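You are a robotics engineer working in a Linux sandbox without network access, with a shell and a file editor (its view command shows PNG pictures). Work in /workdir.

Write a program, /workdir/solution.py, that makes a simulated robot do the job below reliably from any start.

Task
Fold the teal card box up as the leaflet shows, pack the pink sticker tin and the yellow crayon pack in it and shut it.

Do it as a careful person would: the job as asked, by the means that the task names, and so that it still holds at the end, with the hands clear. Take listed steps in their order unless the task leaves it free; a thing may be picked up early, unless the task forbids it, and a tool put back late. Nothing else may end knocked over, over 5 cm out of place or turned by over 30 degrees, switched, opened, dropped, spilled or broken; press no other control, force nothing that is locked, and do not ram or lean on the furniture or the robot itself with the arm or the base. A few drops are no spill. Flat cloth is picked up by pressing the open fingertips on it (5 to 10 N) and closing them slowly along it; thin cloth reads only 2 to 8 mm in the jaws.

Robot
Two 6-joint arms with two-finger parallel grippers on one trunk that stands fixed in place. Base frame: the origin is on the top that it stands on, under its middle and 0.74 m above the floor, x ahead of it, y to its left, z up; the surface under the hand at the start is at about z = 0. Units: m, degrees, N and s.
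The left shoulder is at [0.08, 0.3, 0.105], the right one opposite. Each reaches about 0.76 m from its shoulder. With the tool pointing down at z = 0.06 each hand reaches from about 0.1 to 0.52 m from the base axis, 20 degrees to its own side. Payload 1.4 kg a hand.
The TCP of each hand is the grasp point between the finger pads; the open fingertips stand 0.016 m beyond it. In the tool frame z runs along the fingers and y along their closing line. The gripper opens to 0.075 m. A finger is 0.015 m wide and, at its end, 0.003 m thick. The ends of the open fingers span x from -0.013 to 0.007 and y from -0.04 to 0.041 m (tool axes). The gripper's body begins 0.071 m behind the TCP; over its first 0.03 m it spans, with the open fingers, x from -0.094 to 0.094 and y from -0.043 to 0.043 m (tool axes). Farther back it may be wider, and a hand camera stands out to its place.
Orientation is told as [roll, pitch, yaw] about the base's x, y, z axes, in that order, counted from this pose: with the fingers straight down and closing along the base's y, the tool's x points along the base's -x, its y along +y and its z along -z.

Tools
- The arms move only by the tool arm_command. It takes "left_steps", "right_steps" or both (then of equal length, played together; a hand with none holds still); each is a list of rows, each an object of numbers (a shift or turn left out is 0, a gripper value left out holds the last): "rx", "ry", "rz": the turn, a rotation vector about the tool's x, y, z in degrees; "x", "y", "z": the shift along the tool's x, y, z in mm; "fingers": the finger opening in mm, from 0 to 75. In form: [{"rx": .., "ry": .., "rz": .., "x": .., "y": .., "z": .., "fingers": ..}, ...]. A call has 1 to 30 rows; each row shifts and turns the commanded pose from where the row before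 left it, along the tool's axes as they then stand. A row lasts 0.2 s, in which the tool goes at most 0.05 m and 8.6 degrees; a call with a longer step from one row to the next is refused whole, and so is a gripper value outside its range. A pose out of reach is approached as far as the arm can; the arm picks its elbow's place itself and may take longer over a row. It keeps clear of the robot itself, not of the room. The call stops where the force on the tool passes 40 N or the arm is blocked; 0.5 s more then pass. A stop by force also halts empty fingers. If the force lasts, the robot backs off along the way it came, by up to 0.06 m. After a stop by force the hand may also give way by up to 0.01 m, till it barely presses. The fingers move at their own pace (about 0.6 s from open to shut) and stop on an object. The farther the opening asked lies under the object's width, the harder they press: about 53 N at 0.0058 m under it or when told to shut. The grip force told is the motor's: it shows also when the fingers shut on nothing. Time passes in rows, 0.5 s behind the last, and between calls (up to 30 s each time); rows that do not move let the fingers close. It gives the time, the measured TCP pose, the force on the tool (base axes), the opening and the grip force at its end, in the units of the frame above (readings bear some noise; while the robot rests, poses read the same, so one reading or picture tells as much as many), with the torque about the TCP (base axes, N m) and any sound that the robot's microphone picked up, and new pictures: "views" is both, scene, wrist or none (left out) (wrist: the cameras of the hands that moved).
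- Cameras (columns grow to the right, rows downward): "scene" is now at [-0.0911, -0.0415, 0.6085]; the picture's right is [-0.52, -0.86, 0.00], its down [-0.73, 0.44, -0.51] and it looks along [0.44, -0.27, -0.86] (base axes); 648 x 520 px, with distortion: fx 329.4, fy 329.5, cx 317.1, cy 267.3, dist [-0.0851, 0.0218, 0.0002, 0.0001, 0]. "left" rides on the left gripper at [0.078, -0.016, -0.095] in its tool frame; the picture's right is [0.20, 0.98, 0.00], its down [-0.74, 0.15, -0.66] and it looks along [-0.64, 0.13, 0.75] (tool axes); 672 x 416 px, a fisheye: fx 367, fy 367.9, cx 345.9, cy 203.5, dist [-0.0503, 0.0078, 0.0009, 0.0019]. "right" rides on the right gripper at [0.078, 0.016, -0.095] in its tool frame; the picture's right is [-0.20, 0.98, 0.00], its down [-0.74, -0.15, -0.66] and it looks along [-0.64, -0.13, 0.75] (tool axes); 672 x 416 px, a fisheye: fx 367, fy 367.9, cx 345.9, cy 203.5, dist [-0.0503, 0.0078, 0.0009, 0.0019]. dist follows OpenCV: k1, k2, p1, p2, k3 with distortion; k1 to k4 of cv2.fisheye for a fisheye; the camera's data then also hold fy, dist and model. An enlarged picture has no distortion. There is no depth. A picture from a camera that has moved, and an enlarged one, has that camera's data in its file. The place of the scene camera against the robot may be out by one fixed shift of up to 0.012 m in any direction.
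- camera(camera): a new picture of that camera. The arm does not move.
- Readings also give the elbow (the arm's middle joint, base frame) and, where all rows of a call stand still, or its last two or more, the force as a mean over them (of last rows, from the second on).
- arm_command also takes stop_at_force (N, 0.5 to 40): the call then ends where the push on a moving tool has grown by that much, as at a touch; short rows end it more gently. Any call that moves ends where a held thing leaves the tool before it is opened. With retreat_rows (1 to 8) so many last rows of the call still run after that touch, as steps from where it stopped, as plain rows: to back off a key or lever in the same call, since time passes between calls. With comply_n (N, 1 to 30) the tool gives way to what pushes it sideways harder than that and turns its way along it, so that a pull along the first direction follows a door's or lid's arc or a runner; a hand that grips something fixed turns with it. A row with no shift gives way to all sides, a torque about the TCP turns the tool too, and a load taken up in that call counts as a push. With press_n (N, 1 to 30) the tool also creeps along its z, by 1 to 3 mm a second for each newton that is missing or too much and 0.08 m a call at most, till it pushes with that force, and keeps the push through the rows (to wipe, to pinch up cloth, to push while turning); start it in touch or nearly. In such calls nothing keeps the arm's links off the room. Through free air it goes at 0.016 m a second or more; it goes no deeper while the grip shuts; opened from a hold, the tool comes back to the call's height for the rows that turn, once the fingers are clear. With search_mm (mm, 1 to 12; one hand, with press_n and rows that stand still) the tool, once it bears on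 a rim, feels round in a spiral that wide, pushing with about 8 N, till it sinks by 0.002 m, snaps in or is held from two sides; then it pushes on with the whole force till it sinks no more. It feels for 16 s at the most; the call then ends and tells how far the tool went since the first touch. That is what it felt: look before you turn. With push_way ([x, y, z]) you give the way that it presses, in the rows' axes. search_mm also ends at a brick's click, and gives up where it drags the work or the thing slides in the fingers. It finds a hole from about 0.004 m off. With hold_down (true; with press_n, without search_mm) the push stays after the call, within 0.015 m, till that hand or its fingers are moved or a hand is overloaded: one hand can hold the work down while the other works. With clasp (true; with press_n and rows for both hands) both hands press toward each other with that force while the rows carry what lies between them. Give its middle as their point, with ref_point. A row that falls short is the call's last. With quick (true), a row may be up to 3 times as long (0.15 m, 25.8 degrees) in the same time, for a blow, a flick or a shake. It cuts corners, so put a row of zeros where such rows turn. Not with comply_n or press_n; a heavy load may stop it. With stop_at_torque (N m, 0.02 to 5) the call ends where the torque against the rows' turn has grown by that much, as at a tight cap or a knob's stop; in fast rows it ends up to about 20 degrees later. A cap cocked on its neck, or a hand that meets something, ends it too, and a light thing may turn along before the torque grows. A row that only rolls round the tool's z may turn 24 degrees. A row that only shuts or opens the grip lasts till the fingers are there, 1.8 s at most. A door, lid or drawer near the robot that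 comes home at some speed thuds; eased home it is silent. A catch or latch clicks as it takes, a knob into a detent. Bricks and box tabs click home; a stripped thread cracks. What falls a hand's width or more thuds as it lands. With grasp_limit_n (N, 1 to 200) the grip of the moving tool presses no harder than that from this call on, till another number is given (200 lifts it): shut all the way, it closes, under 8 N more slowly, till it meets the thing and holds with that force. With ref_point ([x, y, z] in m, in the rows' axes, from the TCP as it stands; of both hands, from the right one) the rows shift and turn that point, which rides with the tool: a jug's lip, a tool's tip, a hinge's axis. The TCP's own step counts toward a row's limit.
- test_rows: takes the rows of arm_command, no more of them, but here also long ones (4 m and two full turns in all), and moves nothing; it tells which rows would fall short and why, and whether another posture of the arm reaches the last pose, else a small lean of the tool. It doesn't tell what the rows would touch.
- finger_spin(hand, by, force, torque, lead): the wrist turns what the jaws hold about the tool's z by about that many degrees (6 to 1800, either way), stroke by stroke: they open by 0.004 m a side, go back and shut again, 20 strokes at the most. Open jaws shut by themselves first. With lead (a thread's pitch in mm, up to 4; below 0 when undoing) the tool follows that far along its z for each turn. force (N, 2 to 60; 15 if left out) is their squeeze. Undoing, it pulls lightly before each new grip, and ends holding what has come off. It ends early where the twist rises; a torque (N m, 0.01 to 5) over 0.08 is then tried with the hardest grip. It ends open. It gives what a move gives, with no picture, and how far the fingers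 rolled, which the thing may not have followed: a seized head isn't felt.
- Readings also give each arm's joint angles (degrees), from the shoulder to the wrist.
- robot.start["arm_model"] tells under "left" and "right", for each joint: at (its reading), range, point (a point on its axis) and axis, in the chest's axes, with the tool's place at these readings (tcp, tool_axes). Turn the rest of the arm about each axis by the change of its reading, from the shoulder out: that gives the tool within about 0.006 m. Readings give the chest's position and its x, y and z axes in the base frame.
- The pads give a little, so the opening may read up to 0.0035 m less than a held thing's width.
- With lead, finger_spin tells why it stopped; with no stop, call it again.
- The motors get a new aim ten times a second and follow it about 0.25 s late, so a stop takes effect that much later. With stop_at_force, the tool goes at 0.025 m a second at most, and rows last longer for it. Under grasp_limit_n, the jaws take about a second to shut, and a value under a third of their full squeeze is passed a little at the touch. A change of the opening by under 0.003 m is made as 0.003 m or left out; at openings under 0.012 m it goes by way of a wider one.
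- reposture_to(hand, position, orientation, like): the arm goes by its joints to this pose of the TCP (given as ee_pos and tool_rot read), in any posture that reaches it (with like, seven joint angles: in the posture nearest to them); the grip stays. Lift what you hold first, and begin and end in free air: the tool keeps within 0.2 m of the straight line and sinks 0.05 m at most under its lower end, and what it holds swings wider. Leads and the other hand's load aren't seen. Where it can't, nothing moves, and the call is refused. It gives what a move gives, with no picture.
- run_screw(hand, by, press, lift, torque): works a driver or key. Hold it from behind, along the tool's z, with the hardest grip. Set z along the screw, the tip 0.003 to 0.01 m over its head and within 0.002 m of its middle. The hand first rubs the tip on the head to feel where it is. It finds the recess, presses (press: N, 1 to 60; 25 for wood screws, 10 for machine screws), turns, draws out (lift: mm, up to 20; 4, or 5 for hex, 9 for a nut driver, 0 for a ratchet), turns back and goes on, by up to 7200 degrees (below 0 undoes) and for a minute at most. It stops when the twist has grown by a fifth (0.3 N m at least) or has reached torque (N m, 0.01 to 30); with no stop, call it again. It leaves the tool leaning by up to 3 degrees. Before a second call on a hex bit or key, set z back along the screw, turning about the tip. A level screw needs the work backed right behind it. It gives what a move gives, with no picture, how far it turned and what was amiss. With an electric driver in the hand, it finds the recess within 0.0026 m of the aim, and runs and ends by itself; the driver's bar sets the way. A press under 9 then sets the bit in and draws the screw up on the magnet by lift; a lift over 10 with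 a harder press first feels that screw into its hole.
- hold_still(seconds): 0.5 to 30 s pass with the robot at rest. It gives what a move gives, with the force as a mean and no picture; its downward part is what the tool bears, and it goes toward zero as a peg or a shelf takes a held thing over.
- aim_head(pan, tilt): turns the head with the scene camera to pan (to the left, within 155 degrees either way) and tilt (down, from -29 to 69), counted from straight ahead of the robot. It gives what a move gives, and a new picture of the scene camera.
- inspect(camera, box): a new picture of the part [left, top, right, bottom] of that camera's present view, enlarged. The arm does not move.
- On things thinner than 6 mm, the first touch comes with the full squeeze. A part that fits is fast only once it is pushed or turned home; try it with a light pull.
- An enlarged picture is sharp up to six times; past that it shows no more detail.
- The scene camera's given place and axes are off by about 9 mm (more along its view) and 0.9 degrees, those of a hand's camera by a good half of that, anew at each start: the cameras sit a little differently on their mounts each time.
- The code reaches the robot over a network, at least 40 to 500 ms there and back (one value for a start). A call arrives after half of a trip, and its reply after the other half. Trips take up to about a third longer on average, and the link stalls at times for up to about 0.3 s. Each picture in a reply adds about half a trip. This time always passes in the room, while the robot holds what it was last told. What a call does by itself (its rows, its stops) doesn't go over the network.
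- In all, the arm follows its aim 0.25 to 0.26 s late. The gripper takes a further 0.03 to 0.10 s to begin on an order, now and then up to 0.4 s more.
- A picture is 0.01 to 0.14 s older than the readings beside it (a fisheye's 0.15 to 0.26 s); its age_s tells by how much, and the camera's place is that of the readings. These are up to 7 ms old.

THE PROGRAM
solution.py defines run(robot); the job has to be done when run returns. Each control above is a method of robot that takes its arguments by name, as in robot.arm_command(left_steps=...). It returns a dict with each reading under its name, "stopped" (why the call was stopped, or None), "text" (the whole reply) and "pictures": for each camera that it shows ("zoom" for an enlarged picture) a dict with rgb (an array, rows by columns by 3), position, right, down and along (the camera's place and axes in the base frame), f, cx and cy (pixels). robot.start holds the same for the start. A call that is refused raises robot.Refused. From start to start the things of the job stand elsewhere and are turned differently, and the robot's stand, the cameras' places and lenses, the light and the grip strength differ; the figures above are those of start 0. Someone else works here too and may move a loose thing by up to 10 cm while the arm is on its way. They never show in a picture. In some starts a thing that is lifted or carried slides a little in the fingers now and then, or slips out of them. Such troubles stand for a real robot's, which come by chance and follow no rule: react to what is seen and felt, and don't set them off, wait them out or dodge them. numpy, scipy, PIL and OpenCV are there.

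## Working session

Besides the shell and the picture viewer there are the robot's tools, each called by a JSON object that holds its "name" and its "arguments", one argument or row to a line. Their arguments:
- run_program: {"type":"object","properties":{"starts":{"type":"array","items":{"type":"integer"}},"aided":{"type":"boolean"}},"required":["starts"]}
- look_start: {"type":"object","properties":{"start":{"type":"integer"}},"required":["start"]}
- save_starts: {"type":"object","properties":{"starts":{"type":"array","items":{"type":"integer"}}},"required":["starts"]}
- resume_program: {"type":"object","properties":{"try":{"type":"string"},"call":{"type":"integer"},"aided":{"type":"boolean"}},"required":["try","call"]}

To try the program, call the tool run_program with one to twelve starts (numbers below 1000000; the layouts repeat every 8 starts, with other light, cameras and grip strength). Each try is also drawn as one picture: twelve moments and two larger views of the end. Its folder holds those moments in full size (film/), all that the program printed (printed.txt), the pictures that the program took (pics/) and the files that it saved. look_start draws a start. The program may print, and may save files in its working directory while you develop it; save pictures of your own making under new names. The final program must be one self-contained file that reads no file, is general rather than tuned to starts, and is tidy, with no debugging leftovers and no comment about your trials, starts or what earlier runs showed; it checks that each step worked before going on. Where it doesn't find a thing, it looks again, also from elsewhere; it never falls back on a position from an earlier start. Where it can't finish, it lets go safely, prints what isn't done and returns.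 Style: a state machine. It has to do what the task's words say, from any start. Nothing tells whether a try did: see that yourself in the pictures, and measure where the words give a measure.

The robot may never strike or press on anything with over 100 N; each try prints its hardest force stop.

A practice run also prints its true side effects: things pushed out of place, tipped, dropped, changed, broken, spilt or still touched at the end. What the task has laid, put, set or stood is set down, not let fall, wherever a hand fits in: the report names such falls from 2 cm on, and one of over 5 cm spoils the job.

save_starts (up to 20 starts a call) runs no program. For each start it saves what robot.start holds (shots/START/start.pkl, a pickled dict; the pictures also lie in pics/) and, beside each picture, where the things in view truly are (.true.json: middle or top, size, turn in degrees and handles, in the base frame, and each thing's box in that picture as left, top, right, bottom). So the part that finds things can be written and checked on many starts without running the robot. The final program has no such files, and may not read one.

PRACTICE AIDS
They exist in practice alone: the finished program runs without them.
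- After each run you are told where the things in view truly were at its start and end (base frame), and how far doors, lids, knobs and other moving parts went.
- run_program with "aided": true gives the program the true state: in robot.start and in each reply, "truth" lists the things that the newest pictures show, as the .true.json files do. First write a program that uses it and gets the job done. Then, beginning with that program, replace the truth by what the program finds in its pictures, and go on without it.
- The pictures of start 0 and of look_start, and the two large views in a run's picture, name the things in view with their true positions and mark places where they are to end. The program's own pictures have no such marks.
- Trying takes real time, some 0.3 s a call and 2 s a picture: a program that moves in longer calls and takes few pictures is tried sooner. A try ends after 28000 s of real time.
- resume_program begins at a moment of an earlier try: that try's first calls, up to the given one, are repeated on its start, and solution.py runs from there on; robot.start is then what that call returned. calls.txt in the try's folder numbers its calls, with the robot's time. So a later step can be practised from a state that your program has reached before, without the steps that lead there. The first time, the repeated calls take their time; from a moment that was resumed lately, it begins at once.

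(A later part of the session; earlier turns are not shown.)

```bash
cd /workdir; wc -l src/*.py; cat src/a_geom.py
```

```text
   379 src/a_geom.py
   158 src/b_rig.py
   546 src/c_sight.py
   226 src/d_plan.py
   578 src/e_strokes.py
   520 src/f_job.py
  2407 total
import collections
import contextlib
import functools
import itertools
import math
import re

import cv2
import numpy as np
from scipy import optimize
from scipy.spatial import ConvexHull, cKDTree
from scipy.spatial.transform import Rotation

HANDS = ("left", "right")
OTHER = {"left": "right", "right": "left"}
CHANCE = np.random.default_rng(0)


# ---------------------------------------------------------------- frames (4 x 4, mm, degrees)

def shift(x=0.0, y=0.0, z=0.0):
    frame = np.eye(4)
    frame[:3, 3] = x, y, z
    return frame


def spin(axis, angle):
    i, j = {"x": (1, 2), "y": (2, 0), "z": (0, 1)}[axis]
    c, s = math.cos(math.radians(angle)), math.sin(math.radians(angle))
    frame = np.eye(4)
    frame[i, i], frame[i, j], frame[j, i], frame[j, j] = c, -s, s, c
    return frame


def twist(vector):
    """Frame from a rotation vector and a shift."""
    frame = shift(*vector[3:6])
    frame[:3, :3] = cv2.Rodrigues(np.radians(vector[:3]))[0]
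    return frame


def untwist(frame):
    return np.r_[Rotation.from_matrix(frame[:3, :3]).as_rotvec(degrees=True), frame[:3, 3]]


def inverse(frame):
    out = np.eye(4)
    out[:3, :3] = frame[:3, :3].T
    out[:3, 3] = -out[:3, :3] @ frame[:3, 3]
    return out


def carry(frame, points):
    return np.asarray(points, float) @ frame[:3, :3].T + frame[:3, 3]


def planar(x, y, yaw):
    return shift(x, y) @ spin("z", yaw)


def unplanar(frame):
    return np.array([frame[0, 3], frame[1, 3], math.degrees(math.atan2(frame[1, 0], frame[0, 0]))])


def between(a, b, step, turn):
    """Poses from a (left out) to b, at most step mm and turn degrees apart."""
    change = untwist(inverse(a) @ b)
    count = math.ceil(max(np.linalg.norm(change[3:]) / step, np.linalg.norm(change[:3]) / turn, 0.5) - 1e-6)
    return [a @ twist(change * (i + 1) / count) for i in range(count)]


def unit(vector):
    return vector / (np.linalg.norm(vector, axis=-1, keepdims=True) + 1e-12)


def dot(a, b):
    return (a * b).sum(-1)


def cross(a, b):
    return a[..., [1, 2, 0]] * b[..., [2, 0, 1]] - a[..., [2, 0, 1]] * b[..., [1, 2, 0]]


# ---------------------------------------------------------------- the arms

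FOOT = {"left": np.array([60.0, 300.0, 0.0]), "right": np.array([60.0, -300.0, 0.0])}
SHOULDER_OUT, SHOULDER_UP = 20.0, 105.0
UPPER_ARM, FOREARM, WRIST_LINK, ELBOW_BEND = 264.0, 252.2, 73.9, math.radians(13.76)
WRIST_IN_TOOL = np.array([-44.1, 0.0, -166.5])
JOINT_RANGE = np.array([[-148, 148], [-88, 118], [29, 175], [-88, 88], [-88, 88], [-118, 118]], float)
UP = np.array([0.0, 0.0, 1.0])
DOWN = np.diag([-1.0, 1.0, -1.0, 1.0])
TIP = 16.0
WIDE = 75.0


def arm_plane(azimuth):
    c, s = np.cos(azimuth), np.sin(azimuth)
    return np.stack([c, s, 0 * c], -1), np.stack([-s, c, 0 * c], -1)


def joints_for(hand, pose):
    """Joint angles for one tool pose or a stack of them."""
    x, z = pose[..., :3, 0], pose[..., :3, 2]
    wrist = pose[..., :3, 3] + pose[..., :3, :3] @ WRIST_IN_TOOL - FOOT[hand]
    azimuth = np.arctan2(wrist[..., 1], wrist[..., 0])
    out, side = arm_plane(azimuth)
    pitch = np.arctan2(dot(z, out), z[..., 2]) % (2 * np.pi)
    normal = out * np.cos(pitch)[..., None] - UP * np.sin(pitch)[..., None]
    reach = dot(wrist, out) - SHOULDER_OUT - WRIST_LINK * np.sin(pitch)
    height = wrist[..., 2] - SHOULDER_UP - WRIST_LINK * np.cos(pitch)
    elbow = np.arccos(np.clip((reach ** 2 + height ** 2 - UPPER_ARM ** 2 - FOREARM ** 2) / (2 * UPPER_ARM * FOREARM), -1, 1))
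    shoulder = np.arctan2(reach, height) - np.arctan2(FOREARM * np.sin(elbow), UPPER_ARM + FOREARM * np.cos(elbow))
    return np.degrees(np.stack([azimuth, shoulder, elbow + ELBOW_BEND, pitch - shoulder - elbow - ELBOW_BEND,
                                np.arcsin(np.clip(dot(z, side), -1, 1)),
                                np.arctan2(dot(x, cross(z, normal)), dot(x, normal))], -1))


def chain(hand, joints):
    """Tool pose, and for upper arm, forearm and wrist link the root, the direction and the inward normal."""
    q = np.radians(joints)[..., None]
    out, side = arm_plane(q[..., 0, 0])
    q2, q3, q4, q5, q6 = (q[..., i, :] for i in range(1, 6))
    root, links = FOOT[hand] + out * SHOULDER_OUT + UP * SHOULDER_UP, []
    for length, angle in (UPPER_ARM, q2), (FOREARM, q2 + q3 - ELBOW_BEND), (WRIST_LINK, q2 + q3 + q4):
        along, normal = out * np.sin(angle) + UP * np.cos(angle), out * np.cos(angle) - UP * np.sin(angle)
        links.append(np.stack([root, along, normal], -2))
        root = root + length * along
    z = along * np.cos(q5) + side * np.sin(q5)
    x = normal * np.cos(q6) + cross(z, normal) * np.sin(q6)
    pose = np.zeros(z.shape[:-1] + (4, 4))
    pose[..., :3, :3] = np.stack([x, cross(z, x), z], -1)
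    pose[..., :3, 3] = root - pose[..., :3, :3] @ WRIST_IN_TOOL
    pose[..., 3, 3] = 1.0
    return pose, links


def pose_at(hand, joints):
    return chain(hand, joints)[0]


def within_range(hand, joints):
    """These joint angles, or those within their ranges that bring the fingertips nearest to the same pose."""
    low, high = (JOINT_RANGE + [1.3, -1.3]).T
    if ((low <= joints) & (joints <= high)).all():
        return joints
    wanted = inverse(pose_at(hand, joints) @ shift(z=TIP))
    return optimize.least_squares(lambda angles: untwist(wanted @ pose_at(hand, angles) @ shift(z=TIP)) * [1.5, 1.5, 0.5, 1, 1, 1],
                                  np.clip(joints, low + 0.1, high - 0.1), bounds=(low, high), max_nfev=30).x


def joint_room(joints):
    return np.minimum(joints - JOINT_RANGE[:, 0], JOINT_RANGE[:, 1] - joints).min(-1)


# Balls that cover the robot, the radius last: x, y from the pad, z for a finger; x, y, z for the left hand; along and inward for a link.
FINGER_BALLS = np.array([[0, 2, 11, 5], [-2, 3, 2, 7], [-6, 4, -9, 9], [-18, 5, -14, 8], [-6, 8, -27, 12], [-30, 8, -30, 12],
                         [-8, 13, -48, 15], [-35, 13, -50, 15], [-60, 13, -54, 13]], float)
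HAND_BALLS = np.array([[x, y, -78, 17] for x in (-80, -44, -8) for y in (-30, 0, 30)]
                      + [[-44, 0, -105, 32], [-44, 0, -135, 32], [15, -5, -95, 12], [48, -10, -100, 12], [85, -17, -104, 22]], float)
LINK_BALLS = [np.array([[0, 0, 42], [55, 0, 42], [110, 0, 38], [165, 0, 38], [215, 0, 40], [264, 0, 48]], float),
              np.array([[40, -45, 40], [95, -40, 36], [150, -30, 34], [200, -18, 34], [252, 0, 38]], float),
              np.array([[37, -25, 36], [74, 0, 36], [74, -45, 34]], float)]
FINGER_COUNT = 2 * len(FINGER_BALLS)
HAND_COUNT = FINGER_COUNT + len(HAND_BALLS)
BALL_RADII = np.concatenate([FINGER_BALLS[:, 3], FINGER_BALLS[:, 3], HAND_BALLS[:, 3], *(link[:, 2] for link in LINK_BALLS)])


def hand_balls(poses, gap, camera_side):
    finger = FINGER_BALLS[:, :3] + [0, gap / 2, 0]
    local = np.vstack([finger, finger * [1, -1, 1], HAND_BALLS[:, :3] * np.where(HAND_BALLS[:, :1] > 0, [1, camera_side, 1], 1)])
    return local @ poses[..., :3, :3].swapaxes(-1, -2) + poses[..., None, :3, 3]


def balls(hand, joints, gap):
    """Centres of the balls that cover an arm, for a stack of joint angles."""
    pose, links = chain(hand, joints)
    return np.concatenate([hand_balls(pose, gap, 1 if hand == "left" else -1)]
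                          + [link[:, :1] + cover[:, :2] @ link[:, 1:] for link, cover in zip(links, LINK_BALLS)], 1)


def fingertip(frame, flip, offset=0.0):
    """Tool pose with the fingers along the frame's -z, closing along its y, their middle offset along y from its origin."""
    return frame @ shift(0, offset, TIP) @ spin("z", 0 if flip > 0 else 180) @ DOWN


# ---------------------------------------------------------------- the box

# Each panel has a frame on its crease: x along the crease, y out over the panel, z off its inner face.
# name: (parent, crease middle x, y, direction, outline)
def mirrored(half):
    return half + [(-x, y) for x, y in half[::-1]]


def ear(way):
    return [(way * x, y) for x, y in [(-25.6, 0), (-25.6, 60.4), (17.5, 60.4), (27.7, 40.5), (27.7, 0)]]


def wing(way):
    return [(way * x, y) for x, y in [(-71, 0), (-68.9, 9.5), (-61.9, 19.6), (-50.6, 29.7), (-34.8, 39.8), (-15.4, 49.4),
                                      (49.9, 49.4), (69.4, 0)]]


SIDE = mirrored([(79.5, 0), (79.5, 58.2)])
PANELS = {
    "base": (None, 0, 0, 0, mirrored([(91.5, -81.5), (91.5, 81.5)])),
    "right side": ("base", 91.5, 0, -90, SIDE),
    "left side": ("base", -91.5, 0, 90, SIDE),
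    "right front ear": ("right side", 77.9, 28.7, -90, ear(-1)),
    "right back ear": ("right side", -77.9, 28.7, 90, ear(1)),
    "left front ear": ("left side", -77.9, 28.7, 90, ear(1)),
    "left back ear": ("left side", 77.9, 28.7, -90, ear(-1)),
    "front wall": ("base", 0, -81.4, 180, mirrored([(93.3, 0), (93.3, 58)])),
    "wall top": ("front wall", 0, 58, 0, mirrored([(88.7, 0), (88.7, 6.8)])),
    "inner wall": ("wall top", 0, 6.8, 0, mirrored([(88.8, 0), (86, 56.5), (68, 56.5), (66.4, 59.5), (34.6, 59.5), (32.6, 56.5)])),
    "back wall": ("base", 0, 81.6, 0, mirrored([(92, 0), (92, 58.2)])),
    "lid": ("back wall", 0, 58.2, 0, mirrored([(87.9, 0), (87.9, 153.2)])),
    "right lid wing": ("lid", 87.9, 77, -90, wing(-1)),
    "left lid wing": ("lid", -87.9, 77, 90, wing(1)),
    "lid flap": ("lid", 0, 153.2, 0, mirrored([(82.5, 0), (70.8, 49.6)])),
}
SIDES = ("right side", "left side")
EARS = ("right back ear", "left back ear", "right front ear", "left front ear")
FRONT = ("front wall", "wall top", "inner wall")
HINGES = ("back wall", "lid")
LID_PARTS = ("right lid wing", "left lid wing", "lid flap")
LID_SWING = [dict(zip(HINGES, angles)) for angles in ((0, 0), (20, 20), (37, 16), (45, 35), (51, 54), (70, 45), (88, 37), (88, 58), (88, 76), (89, 91))]
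CARD = 3.0
HOME = np.eye(4)
CREASE = {name: shift(x, y) @ spin("z", way) for name, (_, x, y, way, _) in PANELS.items()}
OUTLINE = {name: np.array(panel[4], float) for name, panel in PANELS.items()}
EDGE = {name: outline[:, 1].max() for name, outline in OUTLINE.items()} | {"inner wall": 56.5}


class Box:
    """Where the box lies and how far each crease is folded."""

    def __init__(self, place, folds=None):
        self.place = place
        self.folds = dict.fromkeys(PANELS, 0.0) | (folds or {})

    def changed(self, place=None, folds=None):
        return Box(self.place if place is None else place, self.folds | (folds or {}))

    def frames(self):
        frames = {None: self.place @ shift(z=CARD / 2)}
        for name, panel in PANELS.items():
            frames[name] = frames[panel[0]] @ CREASE[name] @ spin("x", self.folds[name])
        del frames[None]
        return frames

    def crease(self, name):
        """The panel's frame as it would be with its own crease flat."""
        return self.frames()[name] @ spin("x", -self.folds[name])

    def edge_height(self, name):
        return carry(self.frames()[name], [0, EDGE[name], -CARD / 2])[2]

    def corners(self):
        return {name: carry(frame, np.c_[OUTLINE[name], np.zeros(len(OUTLINE[name]))]) for name, frame in self.frames().items()}

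    def blocks(self, skip=(), flat_too=False):
        """The panels that stand up from the table, as (frame, half sizes)."""
        out, corners = [], self.corners()
        for name, frame in self.frames().items():
            if name not in skip and (flat_too or corners[name][:, 2].max() > 6):
                low, high = OUTLINE[name].min(0), OUTLINE[name].max(0)
                out.append((frame @ shift(*(low + high) / 2), np.r_[(high - low) / 2, CARD / 2]))
        return out


# ---------------------------------------------------------------- keeping clear

MAST_ROOM, MAST_LEAN = 48.0, 0.1
FOOT_PLATE = np.array([48.0, 112.0, 48.0])
IS_LINK = np.arange(len(BALL_RADII)) >= HAND_COUNT
GUARDED_RADII = BALL_RADII + np.r_[np.zeros(len(BALL_RADII) - 2), 4, 9]
ARM_ROOM = (GUARDED_RADII[:, None] + GUARDED_RADII + np.where(IS_LINK[:, None] | IS_LINK, 24.0, 10.0)).astype(np.float32)


def squares_apart(these, those):
    return np.maximum(dot(these, these)[..., None] + dot(those, those)[..., None, :] - 2 * these @ those.swapaxes(-1, -2), 0)


def arms_apart(mine, theirs):
    """Least distance between each of a stack of one arm's covers and one cover of the other arm."""
    return (np.sqrt(squares_apart(mine, theirs)) - ARM_ROOM).min((1, 2, 3))


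class Room:
    """What an arm keeps clear of: blocks (frame, half sizes), the table, the robot's body and the other arm."""

    def __init__(self, blocks, offsets, other=None):
        self.blocks, self.offsets, self.other = blocks, offsets, other
        self.frames = np.array([inverse(frame)[:3] for frame, _ in blocks], np.float32).reshape(-1, 3, 4).transpose(1, 2, 0)
        self.halves = np.array([half for _, half in blocks], np.float32).reshape(-1, 3).T

    def including(self, blocks, other=None):
        return Room(self.blocks + blocks, self.offsets, other)

    def distances(self, points):
        """From each point to each block."""
        flat = points.reshape(-1, 3).astype(np.float32)
        outside = [np.abs(flat @ row[:3] + row[3]) - half for row, half in zip(self.frames, self.halves)]
        distances = np.sqrt(sum(np.maximum(part, 0) ** 2 for part in outside)) + np.minimum(functools.reduce(np.maximum, outside), 0)
        return distances.reshape(*points.shape[:-1], len(self.blocks))

    def distance(self, points):
        return self.distances(points).min(-1, initial=np.inf)

    def covers(self, hand, joints, gap):
        """For each row of joint angles, the arm's balls as they lie and as the robot, which guards itself, reads them."""
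        joints = np.atleast_2d(joints)
        return np.stack([balls(hand, joints, gap), balls(hand, joints - self.offsets[hand], gap)], 1)

    def joint_room(self, hand, joints):
        return np.minimum(joint_room(joints) + 1, joint_room(joints - self.offsets[hand]))

    def clearances(self, hand, joints, gap, touching=False):
        """For each row of joint angles, the least distance from each thing; with touching, the fingers may meet the table."""
        covers = self.covers(hand, joints, gap)
        true, read = covers[:, 0], covers[:, 1]
        height = true[..., 2] + np.where(np.arange(len(BALL_RADII)) < FINGER_COUNT, 100.0 * touching, 0.0)
        body, grip = np.hypot(read[..., 0] + MAST_LEAN * read[..., 2], read[..., 1]) - MAST_ROOM, read[:, :HAND_COUNT]
        own = np.sqrt(squares_apart(read[:, HAND_COUNT:HAND_COUNT + 5], grip).min(1)) - 66
        foot = np.linalg.norm(np.maximum(np.abs(grip - FOOT[hand]) - FOOT_PLATE, 0), axis=-1)
        body[:, :HAND_COUNT] = np.min([body[:, :HAND_COUNT], own, foot], 0)
        return np.column_stack([(np.dstack([self.distances(true), height, body]) - BALL_RADII[:, None]).min(1), 4 * self.joint_room(hand, joints)]
                               + ([] if self.other is None else [arms_apart(covers, self.other)]))

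    def clearance(self, hand, joints, gap, touching=False):
        return self.clearances(hand, joints, gap, touching).min(1)


def joint_line(a, b, step=2.5):
    return np.linspace(a, b, int(np.abs((b - a) * [1.3, 1.3, 1, 0.7, 0.7, 0.5]).max() / step) + 2)


def find_way(room, hand, start, goal, gap, want):
    """Joint angles that lead from start to goal clear of the room, or None."""
    ends = np.array([start, goal])
    at_ends = np.minimum(room.clearances(hand, ends, gap) - 1.5, want)

    def free(a, b):
        line = joint_line(a, b)
        away = np.abs(line[:, None] - ends).max(-1)[..., None]
        return ((room.clearances(hand, line, gap) >= np.minimum(want, (at_ends + 0.6 * np.maximum(away - 2, 0)).min(1))).all()
                and np.abs(joints_for(hand, pose_at(hand, line)) - line).max() < 1)

    def shortened(way):
        out, i = [way[0]], 0
        while i < len(way) - 1:
            i = next((j for j in range(len(way) - 1, i + 1, -1) if free(way[i], way[j])), i + 1)
            out.append(way[i])
        return out

    if free(start, goal):
        return [start, goal]
    for rise in (40, 80, 140):
        lifted = np.clip(joints_for(hand, shift(z=rise) @ pose_at(hand, ends)), JOINT_RANGE[:, 0] + 7, JOINT_RANGE[:, 1] - 7)
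        way = [start, *lifted, goal]
        if all(free(a, b) for a, b in zip(way, way[1:])):
            return shortened(way)
    sides = np.array([shift(*way) for way in itertools.product((-45, 0, 45), (-45, 0, 45), (0, 45))])
    trees = [[[end]] + [[end, near] for near in joints_for(hand, sides @ pose_at(hand, end)) if free(end, near)] for end in ends]
    low = np.maximum(ends.min(0) - [35, 45, 45, 60, 50, 40], JOINT_RANGE[:, 0] + 4)
    high = np.minimum(ends.max(0) + [35, 15, 30, 30, 50, 40], JOINT_RANGE[:, 1] - 4)
    for turn in range(1200):
        mine, theirs = trees[turn % 2], trees[1 - turn % 2]
        target = CHANCE.uniform(low, high)
        branch = min(mine, key=lambda way: np.linalg.norm(way[-1] - target))
        target = branch[-1] + unit(target - branch[-1]) * CHANCE.uniform(8, 45)
        if free(branch[-1], target):
            mine.append(branch + [target])
            nearest = min(theirs, key=lambda way: np.linalg.norm(way[-1] - target))
            if free(target, nearest[-1]):
                way = mine[-1] + nearest[::-1]
                return shortened(way if turn % 2 == 0 else way[::-1])
    return None
```

```bash
cd /workdir; cat src/b_rig.py; cat src/d_plan.py
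```

```text
# ---------------------------------------------------------------- driving the arms

class Hitch(Exception):
    """A step did not go as planned."""


class NoWay(Hitch):
    """An arm can't get where it should."""


class Stuck(Exception):
    """The job can't be finished."""


ROW_KEYS = ("rx", "ry", "rz", "x", "y", "z")


class Arm:
    """One arm. Poses are true ones: the offsets found for its joints stand between them and the readings."""

    def __init__(self, rig, hand):
        self.rig, self.hand = rig, hand
        self.offsets = rig.offsets[hand]
        self.command = self.reading()
        self.command_known, self.engaged, self.loaded = False, False, False

    def other(self):
        return self.rig.arms[OTHER[self.hand]]

    def reading(self):
        reply = self.rig.reply
        pose = shift(*np.array(reply[self.hand + "_ee_pos"]) * 1000)
        pose[:3, :3] = Rotation.from_euler("xyz", reply[self.hand + "_tool_rot"], degrees=True).as_matrix() @ DOWN[:3, :3]
        return pose

    def joints(self):
        return joints_for(self.hand, self.reading()) + self.offsets

    def pose(self):
        return pose_at(self.hand, self.joints())

    def aim(self):
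        return pose_at(self.hand, joints_for(self.hand, self.command) + self.offsets)

    def gap(self):
        return self.rig.reply[self.hand + "_finger_gap"] * 1000

    def cover(self, room):
        return room.covers(self.hand, self.joints(), self.gap())[0]

    def force(self):
        return np.array(self.rig.reply[self.hand + "_ft_force"])

    def torque(self):
        return np.array(self.rig.reply[self.hand + "_ft_torque"])

    def play(self, poses, gaps=None, push=-UP, **options):
        """Go through the poses, a row for each. Card that slides out from between the fingers is no reason to stop."""
        gaps, self.engaged = [gaps] * len(poses) if np.ndim(gaps) == 0 else gaps, True
        joints = joints_for(self.hand, np.array(poses)) - self.offsets
        if joint_room(joints).min() < -25:
            raise Hitch(f"the {self.hand} arm can't reach that far")
        ahead = list(zip(pose_at(self.hand, np.array([within_range(self.hand, row) for row in joints])), gaps))
        while ahead:
            steps, last = [], self.command
            for pose, gap in ahead:
                steps += [(step, gap) for step in between(last, pose, 48, 8.4)]
                last = pose
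            rows = [dict(zip(ROW_KEYS, map(float, untwist(inverse(start) @ step))))
                    | ({} if gap is None else {"fingers": float(np.clip(gap, 0, WIDE))})
                    for start, (step, gap) in zip([self.command] + [step for step, _ in steps], steps[:30])]
            if "press_n" in options:
                options["push_way"] = [float(v) for v in push @ self.command[:3, :3]]
            reply = self.rig.ask("arm_command", **{self.hand + "_steps": rows}, **options)
            trouble = reply["stopped"] or next((value for key, value in reply.items() if "out of reach" in key), None)
            if trouble:
                self.command, self.command_known = self.reading(), False
                slid = re.search(r"row (\d+).*left the tool", trouble)
                if not slid:
                    raise Hitch(f"{self.hand} arm: {trouble}")
                P(trouble)
                ahead = steps[int(slid[1]):]
                continue
            self.command, ahead = steps[len(rows) - 1][0].copy(), steps[len(rows):]
            if "press_n" in options:
                self.command[:3, 3] += push * ((self.reading() - self.command)[:3, 3] @ push)
                self.command_known = False
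        return self.rig.reply

    def move(self, poses, gap=None, step=20.0, turn=5.0, **options):
        """Go through the poses along straight lines."""
        starts = [self.aim(), *poses]
        self.play([pose for a, b in zip(starts, poses) for pose in between(a, b, step, turn)], gap, **options)

    def stay(self, rows, gap=None, **options):
        return self.play([self.aim()] * rows, gap, **options)

    def rise(self, height, step=12.0):
        self.move([shift(z=height) @ self.aim()], step=step)

    def back_off(self, distance):
        """Draw the fingers out along themselves."""
        self.move([self.aim() @ shift(z=-distance)], step=15)

    def resync(self):
        """Pressing moves the commanded pose by an untold amount; in free air, set it anew."""
        if self.command_known:
            return
        pose = self.reading()
        turn = Rotation.from_matrix(pose[:3, :3] @ DOWN[:3, :3]).as_euler("xyz", degrees=True)
        try:
            self.rig.ask("reposture_to", hand=self.hand, position=[float(v) for v in pose[:3, 3] / 1000],
                         orientation=[float(v) for v in turn], like=self.rig.reply[self.hand + "_joint angles"])
            self.command, self.command_known = pose, True
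        except Hitch as hitch:
            P(hitch)
            self.command[2, 3] = pose[2, 3]

    def travel(self, goal, room, gap=None, wary=()):
        """Go to a pose or to joint angles by a way that is clear, if possible also of the blocks that it is wary of."""
        self.resync()
        goal = joints_for(self.hand, goal) if goal.ndim == 2 else goal
        goal = within_range(self.hand, goal - self.offsets) + self.offsets
        start = joints_for(self.hand, self.aim())
        if np.abs(goal - start).max() < 1.5 and gap is None:
            return
        cover, width = self.other().cover(room), max(self.gap(), gap or 0)
        wary = [block for block, clear in zip(wary, Room(list(wary), room.offsets).clearances(self.hand, start[None], width)[0]) if clear > 0]
        ways = (find_way(room.including(blocks, cover), self.hand, start, goal, width, want) for blocks, want in ((wary, 14), ([], 9), ([], 3)))
        if room.including([], cover).clearance(self.hand, goal[None], width)[0] < -12 or not (way := next(filter(None, ways), None)):
            if gap is not None and gap < self.gap() - 10:
                self.stay(3, gap)
                return self.travel(pose_at(self.hand, goal), room, None, wary)
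            P("   no way", self.hand, room.including([], cover).clearances(self.hand, np.array([start, goal]), width).min(0))
            raise NoWay(f"no clear way for the {self.hand} arm")
        self.play(pose_at(self.hand, np.vstack([joint_line(a, b, 5.0)[1:] for a, b in zip(way, way[1:])])), gap)
        self.engaged = False


class Rig:
    """The robot, its newest readings and its two arms."""

    def __init__(self, robot):
        self.robot, self.reply, self.clicks = robot, robot.start, 0
        self.offsets = {hand: np.zeros(6) for hand in HANDS}
        self.arms = {hand: Arm(self, hand) for hand in HANDS}

    def ask(self, control, **arguments):
        try:
            reply = getattr(self.robot, control)(**arguments)
        except self.robot.Refused as refusal:
            raise Hitch(f"{control} refused: {refusal}") from refusal
        if "left_ee_pos" in reply:
            self.reply = reply
        self.clicks += str(reply.get("heard")).count("click")
        return reply


# ---------------------------------------------------------------- choosing how to do a stroke

GOOD_ENOUGH, WORKABLE = 6.0, -12.0
FLIPS = (1, -1)
BEHIND_TIPS = [i for i in range(HAND_COUNT) if i >= FINGER_COUNT or i % len(FINGER_BALLS) > 1]
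PARKINGS = np.array([[turn, *fold, 0, 0] for turn in range(-40, 91, 10) for fold in ((-10, 95, 80), (-35, 112, 82))], float)
ASIDE = 18


def parkings(hand):
    """Folded postures, turned from the middle to the arm's own side."""
    return PARKINGS * [1 if hand == "left" else -1, 1, 1, 1, 1, 1]


def idle_cover(room, hand):
    """The other arm, parked out of this one's way."""
    return room.covers(OTHER[hand], parkings(OTHER[hand])[ASIDE], 0)[0]


def worth(clearance):
    return np.interp(clearance, [-100, 0, 6, 20], [-500, -40, 8, 20])


def holds_at(spots, height=CARD, yaws=range(0, 360, 30)):
    """Ways to press shut fingertips on the spots (x, y, cost)."""
    slants = ((14, 0, 0), (0, 0, 1.5), (27, 0, 2.5), (14, 16, 2), (14, -16, 2))
    return [(cost + extra, fingertip(shift(x, y, height) @ spin("z", yaw) @ spin("x", lean) @ spin("y", -tilt), 1))
            for x, y, cost in spots for yaw in yaws for tilt, lean, extra in slants]


def grips_on(box, walls, places=(-40, 0, 40)):
    """Ways to take one of these standing walls between the pads, from above."""
    frames = box.changed(HOME).frames()
    return [(abs(x) * 0.04 + abs(tilt) * 0.15, fingertip(frames[wall] @ shift(x, 32, 0) @ spin("x", -90) @ spin("y", tilt), flip))
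            for wall in walls for x in places for tilt in (-25, -12, 0, 12, 25) for flip in FLIPS]


class Hold:
    """A way for the second hand to help. gap: its opening; touched: panels it may meet; span: which of the
    working hand's key poses it is there for; moves: shifts of its pose that it goes through."""
    gap, touched, span, moves = 0.0, (), slice(None), np.array([HOME])

    def __init__(self, options):
        self.costs, self.poses = map(np.array, zip(*options))

    def weed(self, blocks, working):
        """Drop the options that are in the way of the box, and put those first that leave the working hand room."""
        holding = hand_balls(self.poses, self.gap, 0)
        clear = (Room(blocks, None).distance(holding) - BALL_RADII[:HAND_COUNT]).min(1)
        apart = np.linalg.norm(holding[:, FINGER_COUNT:, None] - working, axis=-1).min((1, 2))
        order = np.argsort(self.costs - worth(clear) - 0.1 * np.minimum(apart, 130))
        kept = order[clear[order] > min(0, clear.max() - 3)]
        self.costs, self.poses = self.costs[kept], self.poses[kept]


class Press(Hold):
    """Hold the box with shut fingertips pressed on its flat parts."""

    def __init__(self, spots, force=18):
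        super().__init__(holds_at(spots))
        self.force = force

    def take(self, job, arm, pose):
        arm.travel(shift(z=30) @ pose, job.room(), 0)
        if not self.touched:
            job.register(arm, needed=False)
        arm.move([shift(z=25) @ pose, shift(z=5) @ pose])
        arm.stay(7, press_n=self.force, hold_down=True)
        show(arm, "hold")
        if (arm.pose() - pose)[2, 3] < -11:
            raise Hitch("the holding hand has missed the box")

    def leave(self, arm):
        arm.rise(25, step=8)


class Clamp(Hold):
    """Hold the box by a side wall, upright, so that the front wall comes to a stop against it."""
    gap, touched = 30.0, ("right side", "left side")

    def __init__(self, box):
        super().__init__(grips_on(box.changed(folds=dict.fromkeys(self.touched, 92)), self.touched, (-45, -20, 0, 20, 45)))

    def take(self, job, arm, pose):
        arm.travel(pose @ shift(z=-45), job.room(), 40)
        job.register(arm)
        arm.move([pose @ shift(z=-40), shift(z=2) @ pose])
        arm.stay(3, 0, grasp_limit_n=200)
        if arm.gap() > 8:
            raise Hitch("the side is not between the pads")
        arm.stay(5, press_n=12, hold_down=True)
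        show(arm, "hold")

    def leave(self, arm):
        arm.stay(2, self.gap)
        arm.back_off(50)


class Seat(Hold):
    """Press on the top of the double front wall, which drives its tabs into their slots."""
    touched, span = ("front wall", "wall top", "inner wall"), slice(-1, None)

    def __init__(self):
        super().__init__(holds_at([(x, -76, abs(x) * 0.01) for x in (-75, -50, 50, 75)], 83, (60, 90, 120, 240, 270, 300)))

    def take(self, job, arm, pose):
        arm.travel(pose, job.room(), 0)
        arm.move([shift(z=-15) @ pose])

    @staticmethod
    def push(arm, force):
        arm.stay(9, press_n=force, hold_down=True)
        show(arm, "pressed")

    def leave(self, arm):
        arm.rise(30, step=8)


class Brace(Press):
    """Hold the box by pressing on the top of its front wall, leaning out of the lid's way."""
    touched, span, force = Seat.touched, slice(5), 12

    def __init__(self):
        Hold.__init__(self, [(abs(x) * 0.04 + abs(tilt) * 0.1 + lean * 0.1 + abs(turn) * 0.05,
                              fingertip(shift(x, -79, 62) @ spin("x", lean) @ spin("y", tilt) @ spin("z", turn), flip))
                             for x in (-40, 0, 40) for lean in (10, 16, 22) for tilt in (-14, 0, 14) for turn in (-45, -22, 0, 22, 45)
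                             for flip in FLIPS])


class Poke(Hold):
    """Push against the box's front with shut fingertips, through these points."""
    touched, span = tuple(PANELS), slice(5, None)

    def __init__(self, points):
        super().__init__([(abs(lean - 58) * 0.1 + abs(aside) * 0.08 + abs(roll) * 0.05,
                           fingertip(shift(*points[0]) @ spin("z", aside) @ spin("x", lean) @ spin("z", roll), flip))
                          for lean in (36, 47, 58, 69) for aside in (-36, -18, 0, 18, 36) for roll in (-30, 0, 30) for flip in FLIPS])
        self.moves = np.array([shift(*point - points[0]) for point in points])

    def leave(self, arm):
        arm.back_off(30)


class Stroke:
    """Work on the box by one hand, while the other may help. Poses are in the box's frame.

    ways: (cost, key poses, settings); gap: the fingers' opening; touched: panels that the working hand may meet;
    holds: what the other hand does, in turn; folds: the creases' angles at the stroke's far end; swept: for each
    key pose, the moving panels that only the fingertips may meet.
    """
    name = "lid"

    def __init__(self, box, ways, gap, touched, holds=(), folds=None, swept=()):
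        self.box, self.gap, self.touched, self.holds, self.folds = box, gap, touched, holds, folds
        self.swept = [Room(blocks, None) for blocks in swept]
        clear = self.clear_of_swept(hand_balls(np.array([way[1] for way in ways]), gap, 0), BEHIND_TIPS)
        ways = sorted(((cost + max(6 - room, 0), *way) for (cost, *way), room in zip(ways, clear) if room > -4), key=lambda way: way[0])
        self.costs, self.poses = np.array([way[0] for way in ways]), np.array([way[1] for way in ways])
        self.settings = [way[2] for way in ways]
        for hold in holds:
            working = hand_balls(self.poses[:2], gap, 0)[:, :, FINGER_COUNT:-3].mean(0).reshape(-1, 3)
            hold.weed(self.in_the_way(hold, box.changed(HOME)), working)

    def vary(self, failures):
        """Shuffle the preferences, so that a stroke that has failed is done in another way."""
        for choice in (self, *self.holds):
            choice.costs = choice.costs + CHANCE.uniform(0, 4 * min(failures, 3), len(choice.costs))

    def clear_of_swept(self, centres, chosen):
        """Least distance of the chosen balls from the moving panels; centres: by way, key pose and ball."""
        return np.min([np.full(len(centres), np.inf)] + [(room.distance(centres[:, i, chosen]) - BALL_RADII[chosen]).min(1)
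                                                         for i, room in enumerate(self.swept)], 0)

    def in_the_way(self, hold, box):
        return (box.blocks(hold.touched) + box.changed(folds=self.folds).blocks(set(PANELS) - set(self.touched) | set(hold.touched))
                + [(box.place @ frame, half) for room in self.swept[hold.span] for frame, half in room.blocks])

    def key_poses(self, place):
        return place @ self.poses

    @staticmethod
    def ranked(room, hand, poses, costs, gap, most):
        """Clearances, indices and joint angles of the reachable ones among the pose lists, the best first."""
        joints = joints_for(hand, poses)
        chosen = np.flatnonzero(room.joint_room(hand, joints).min(1) > 0.5)[:most]
        if not len(chosen):
            return [], [], []
        clear = room.clearance(hand, joints[chosen].reshape(-1, 6), gap, True).reshape(len(chosen), -1).min(1)
        order = np.argsort(costs[chosen] - worth(clear))
        return clear[order], chosen[order], joints[chosen[order]]

    def best(self, place, around, least=-np.inf):
        """(score, working hand, its way's index, the other hand's poses) with the box at that place; no hand if none beats least."""
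        box, best = self.box.changed(place), (least, None, None, None)
        for hand in HANDS:
            idle = None if self.holds else idle_cover(around, hand)
            helps, room = None, around.including(box.blocks(self.touched), idle)
            for clear, index, joints in list(zip(*self.ranked(room, hand, self.key_poses(place), self.costs, self.gap, 100)))[:24]:
                cost, poses = self.costs[index], []
                if worth(clear) - cost <= best[0]:
                    break
                if helps is None:
                    helps = [self.helps(hold, OTHER[hand], box, around) for hold in self.holds]
                if None in helps:
                    break
                working = room.covers(hand, joints, self.gap).astype(np.float32)
                clear = min(clear, self.clear_of_swept(carry(inverse(place), working[None, :, 0]), IS_LINK)[0])
                for hold, (clears, chosen, covers) in zip(self.holds, helps):
                    clears, costs = np.minimum(clears, clear), cost + hold.costs[chosen]
                    for cover in working[hold.span][::-1]:
                        hopeful = worth(clears) - costs > best[0]
                        if hopeful.any():
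                            clears[hopeful] = np.minimum(clears[hopeful], arms_apart(covers[hopeful], cover))
                    pick = (worth(clears) - costs).argmax()
                    clear, cost, poses = clears[pick], costs[pick], poses + [place @ hold.poses[chosen[pick]]]
                if worth(clear) - cost > best[0]:
                    best = (worth(clear) - cost, hand, index, poses)
        return best

    def helps(self, hold, hand, box, around):
        """Clearances, indices and covers of the hold's options that this hand can reach, or None."""
        room = around.including(self.in_the_way(hold, box))
        clear, chosen, joints = self.ranked(room, hand, box.place @ hold.moves @ hold.poses[:, None], hold.costs, hold.gap, 130)
        return (clear, chosen, room.covers(hand, joints[:, 0], hold.gap).astype(np.float32)) if len(chosen) else None
```

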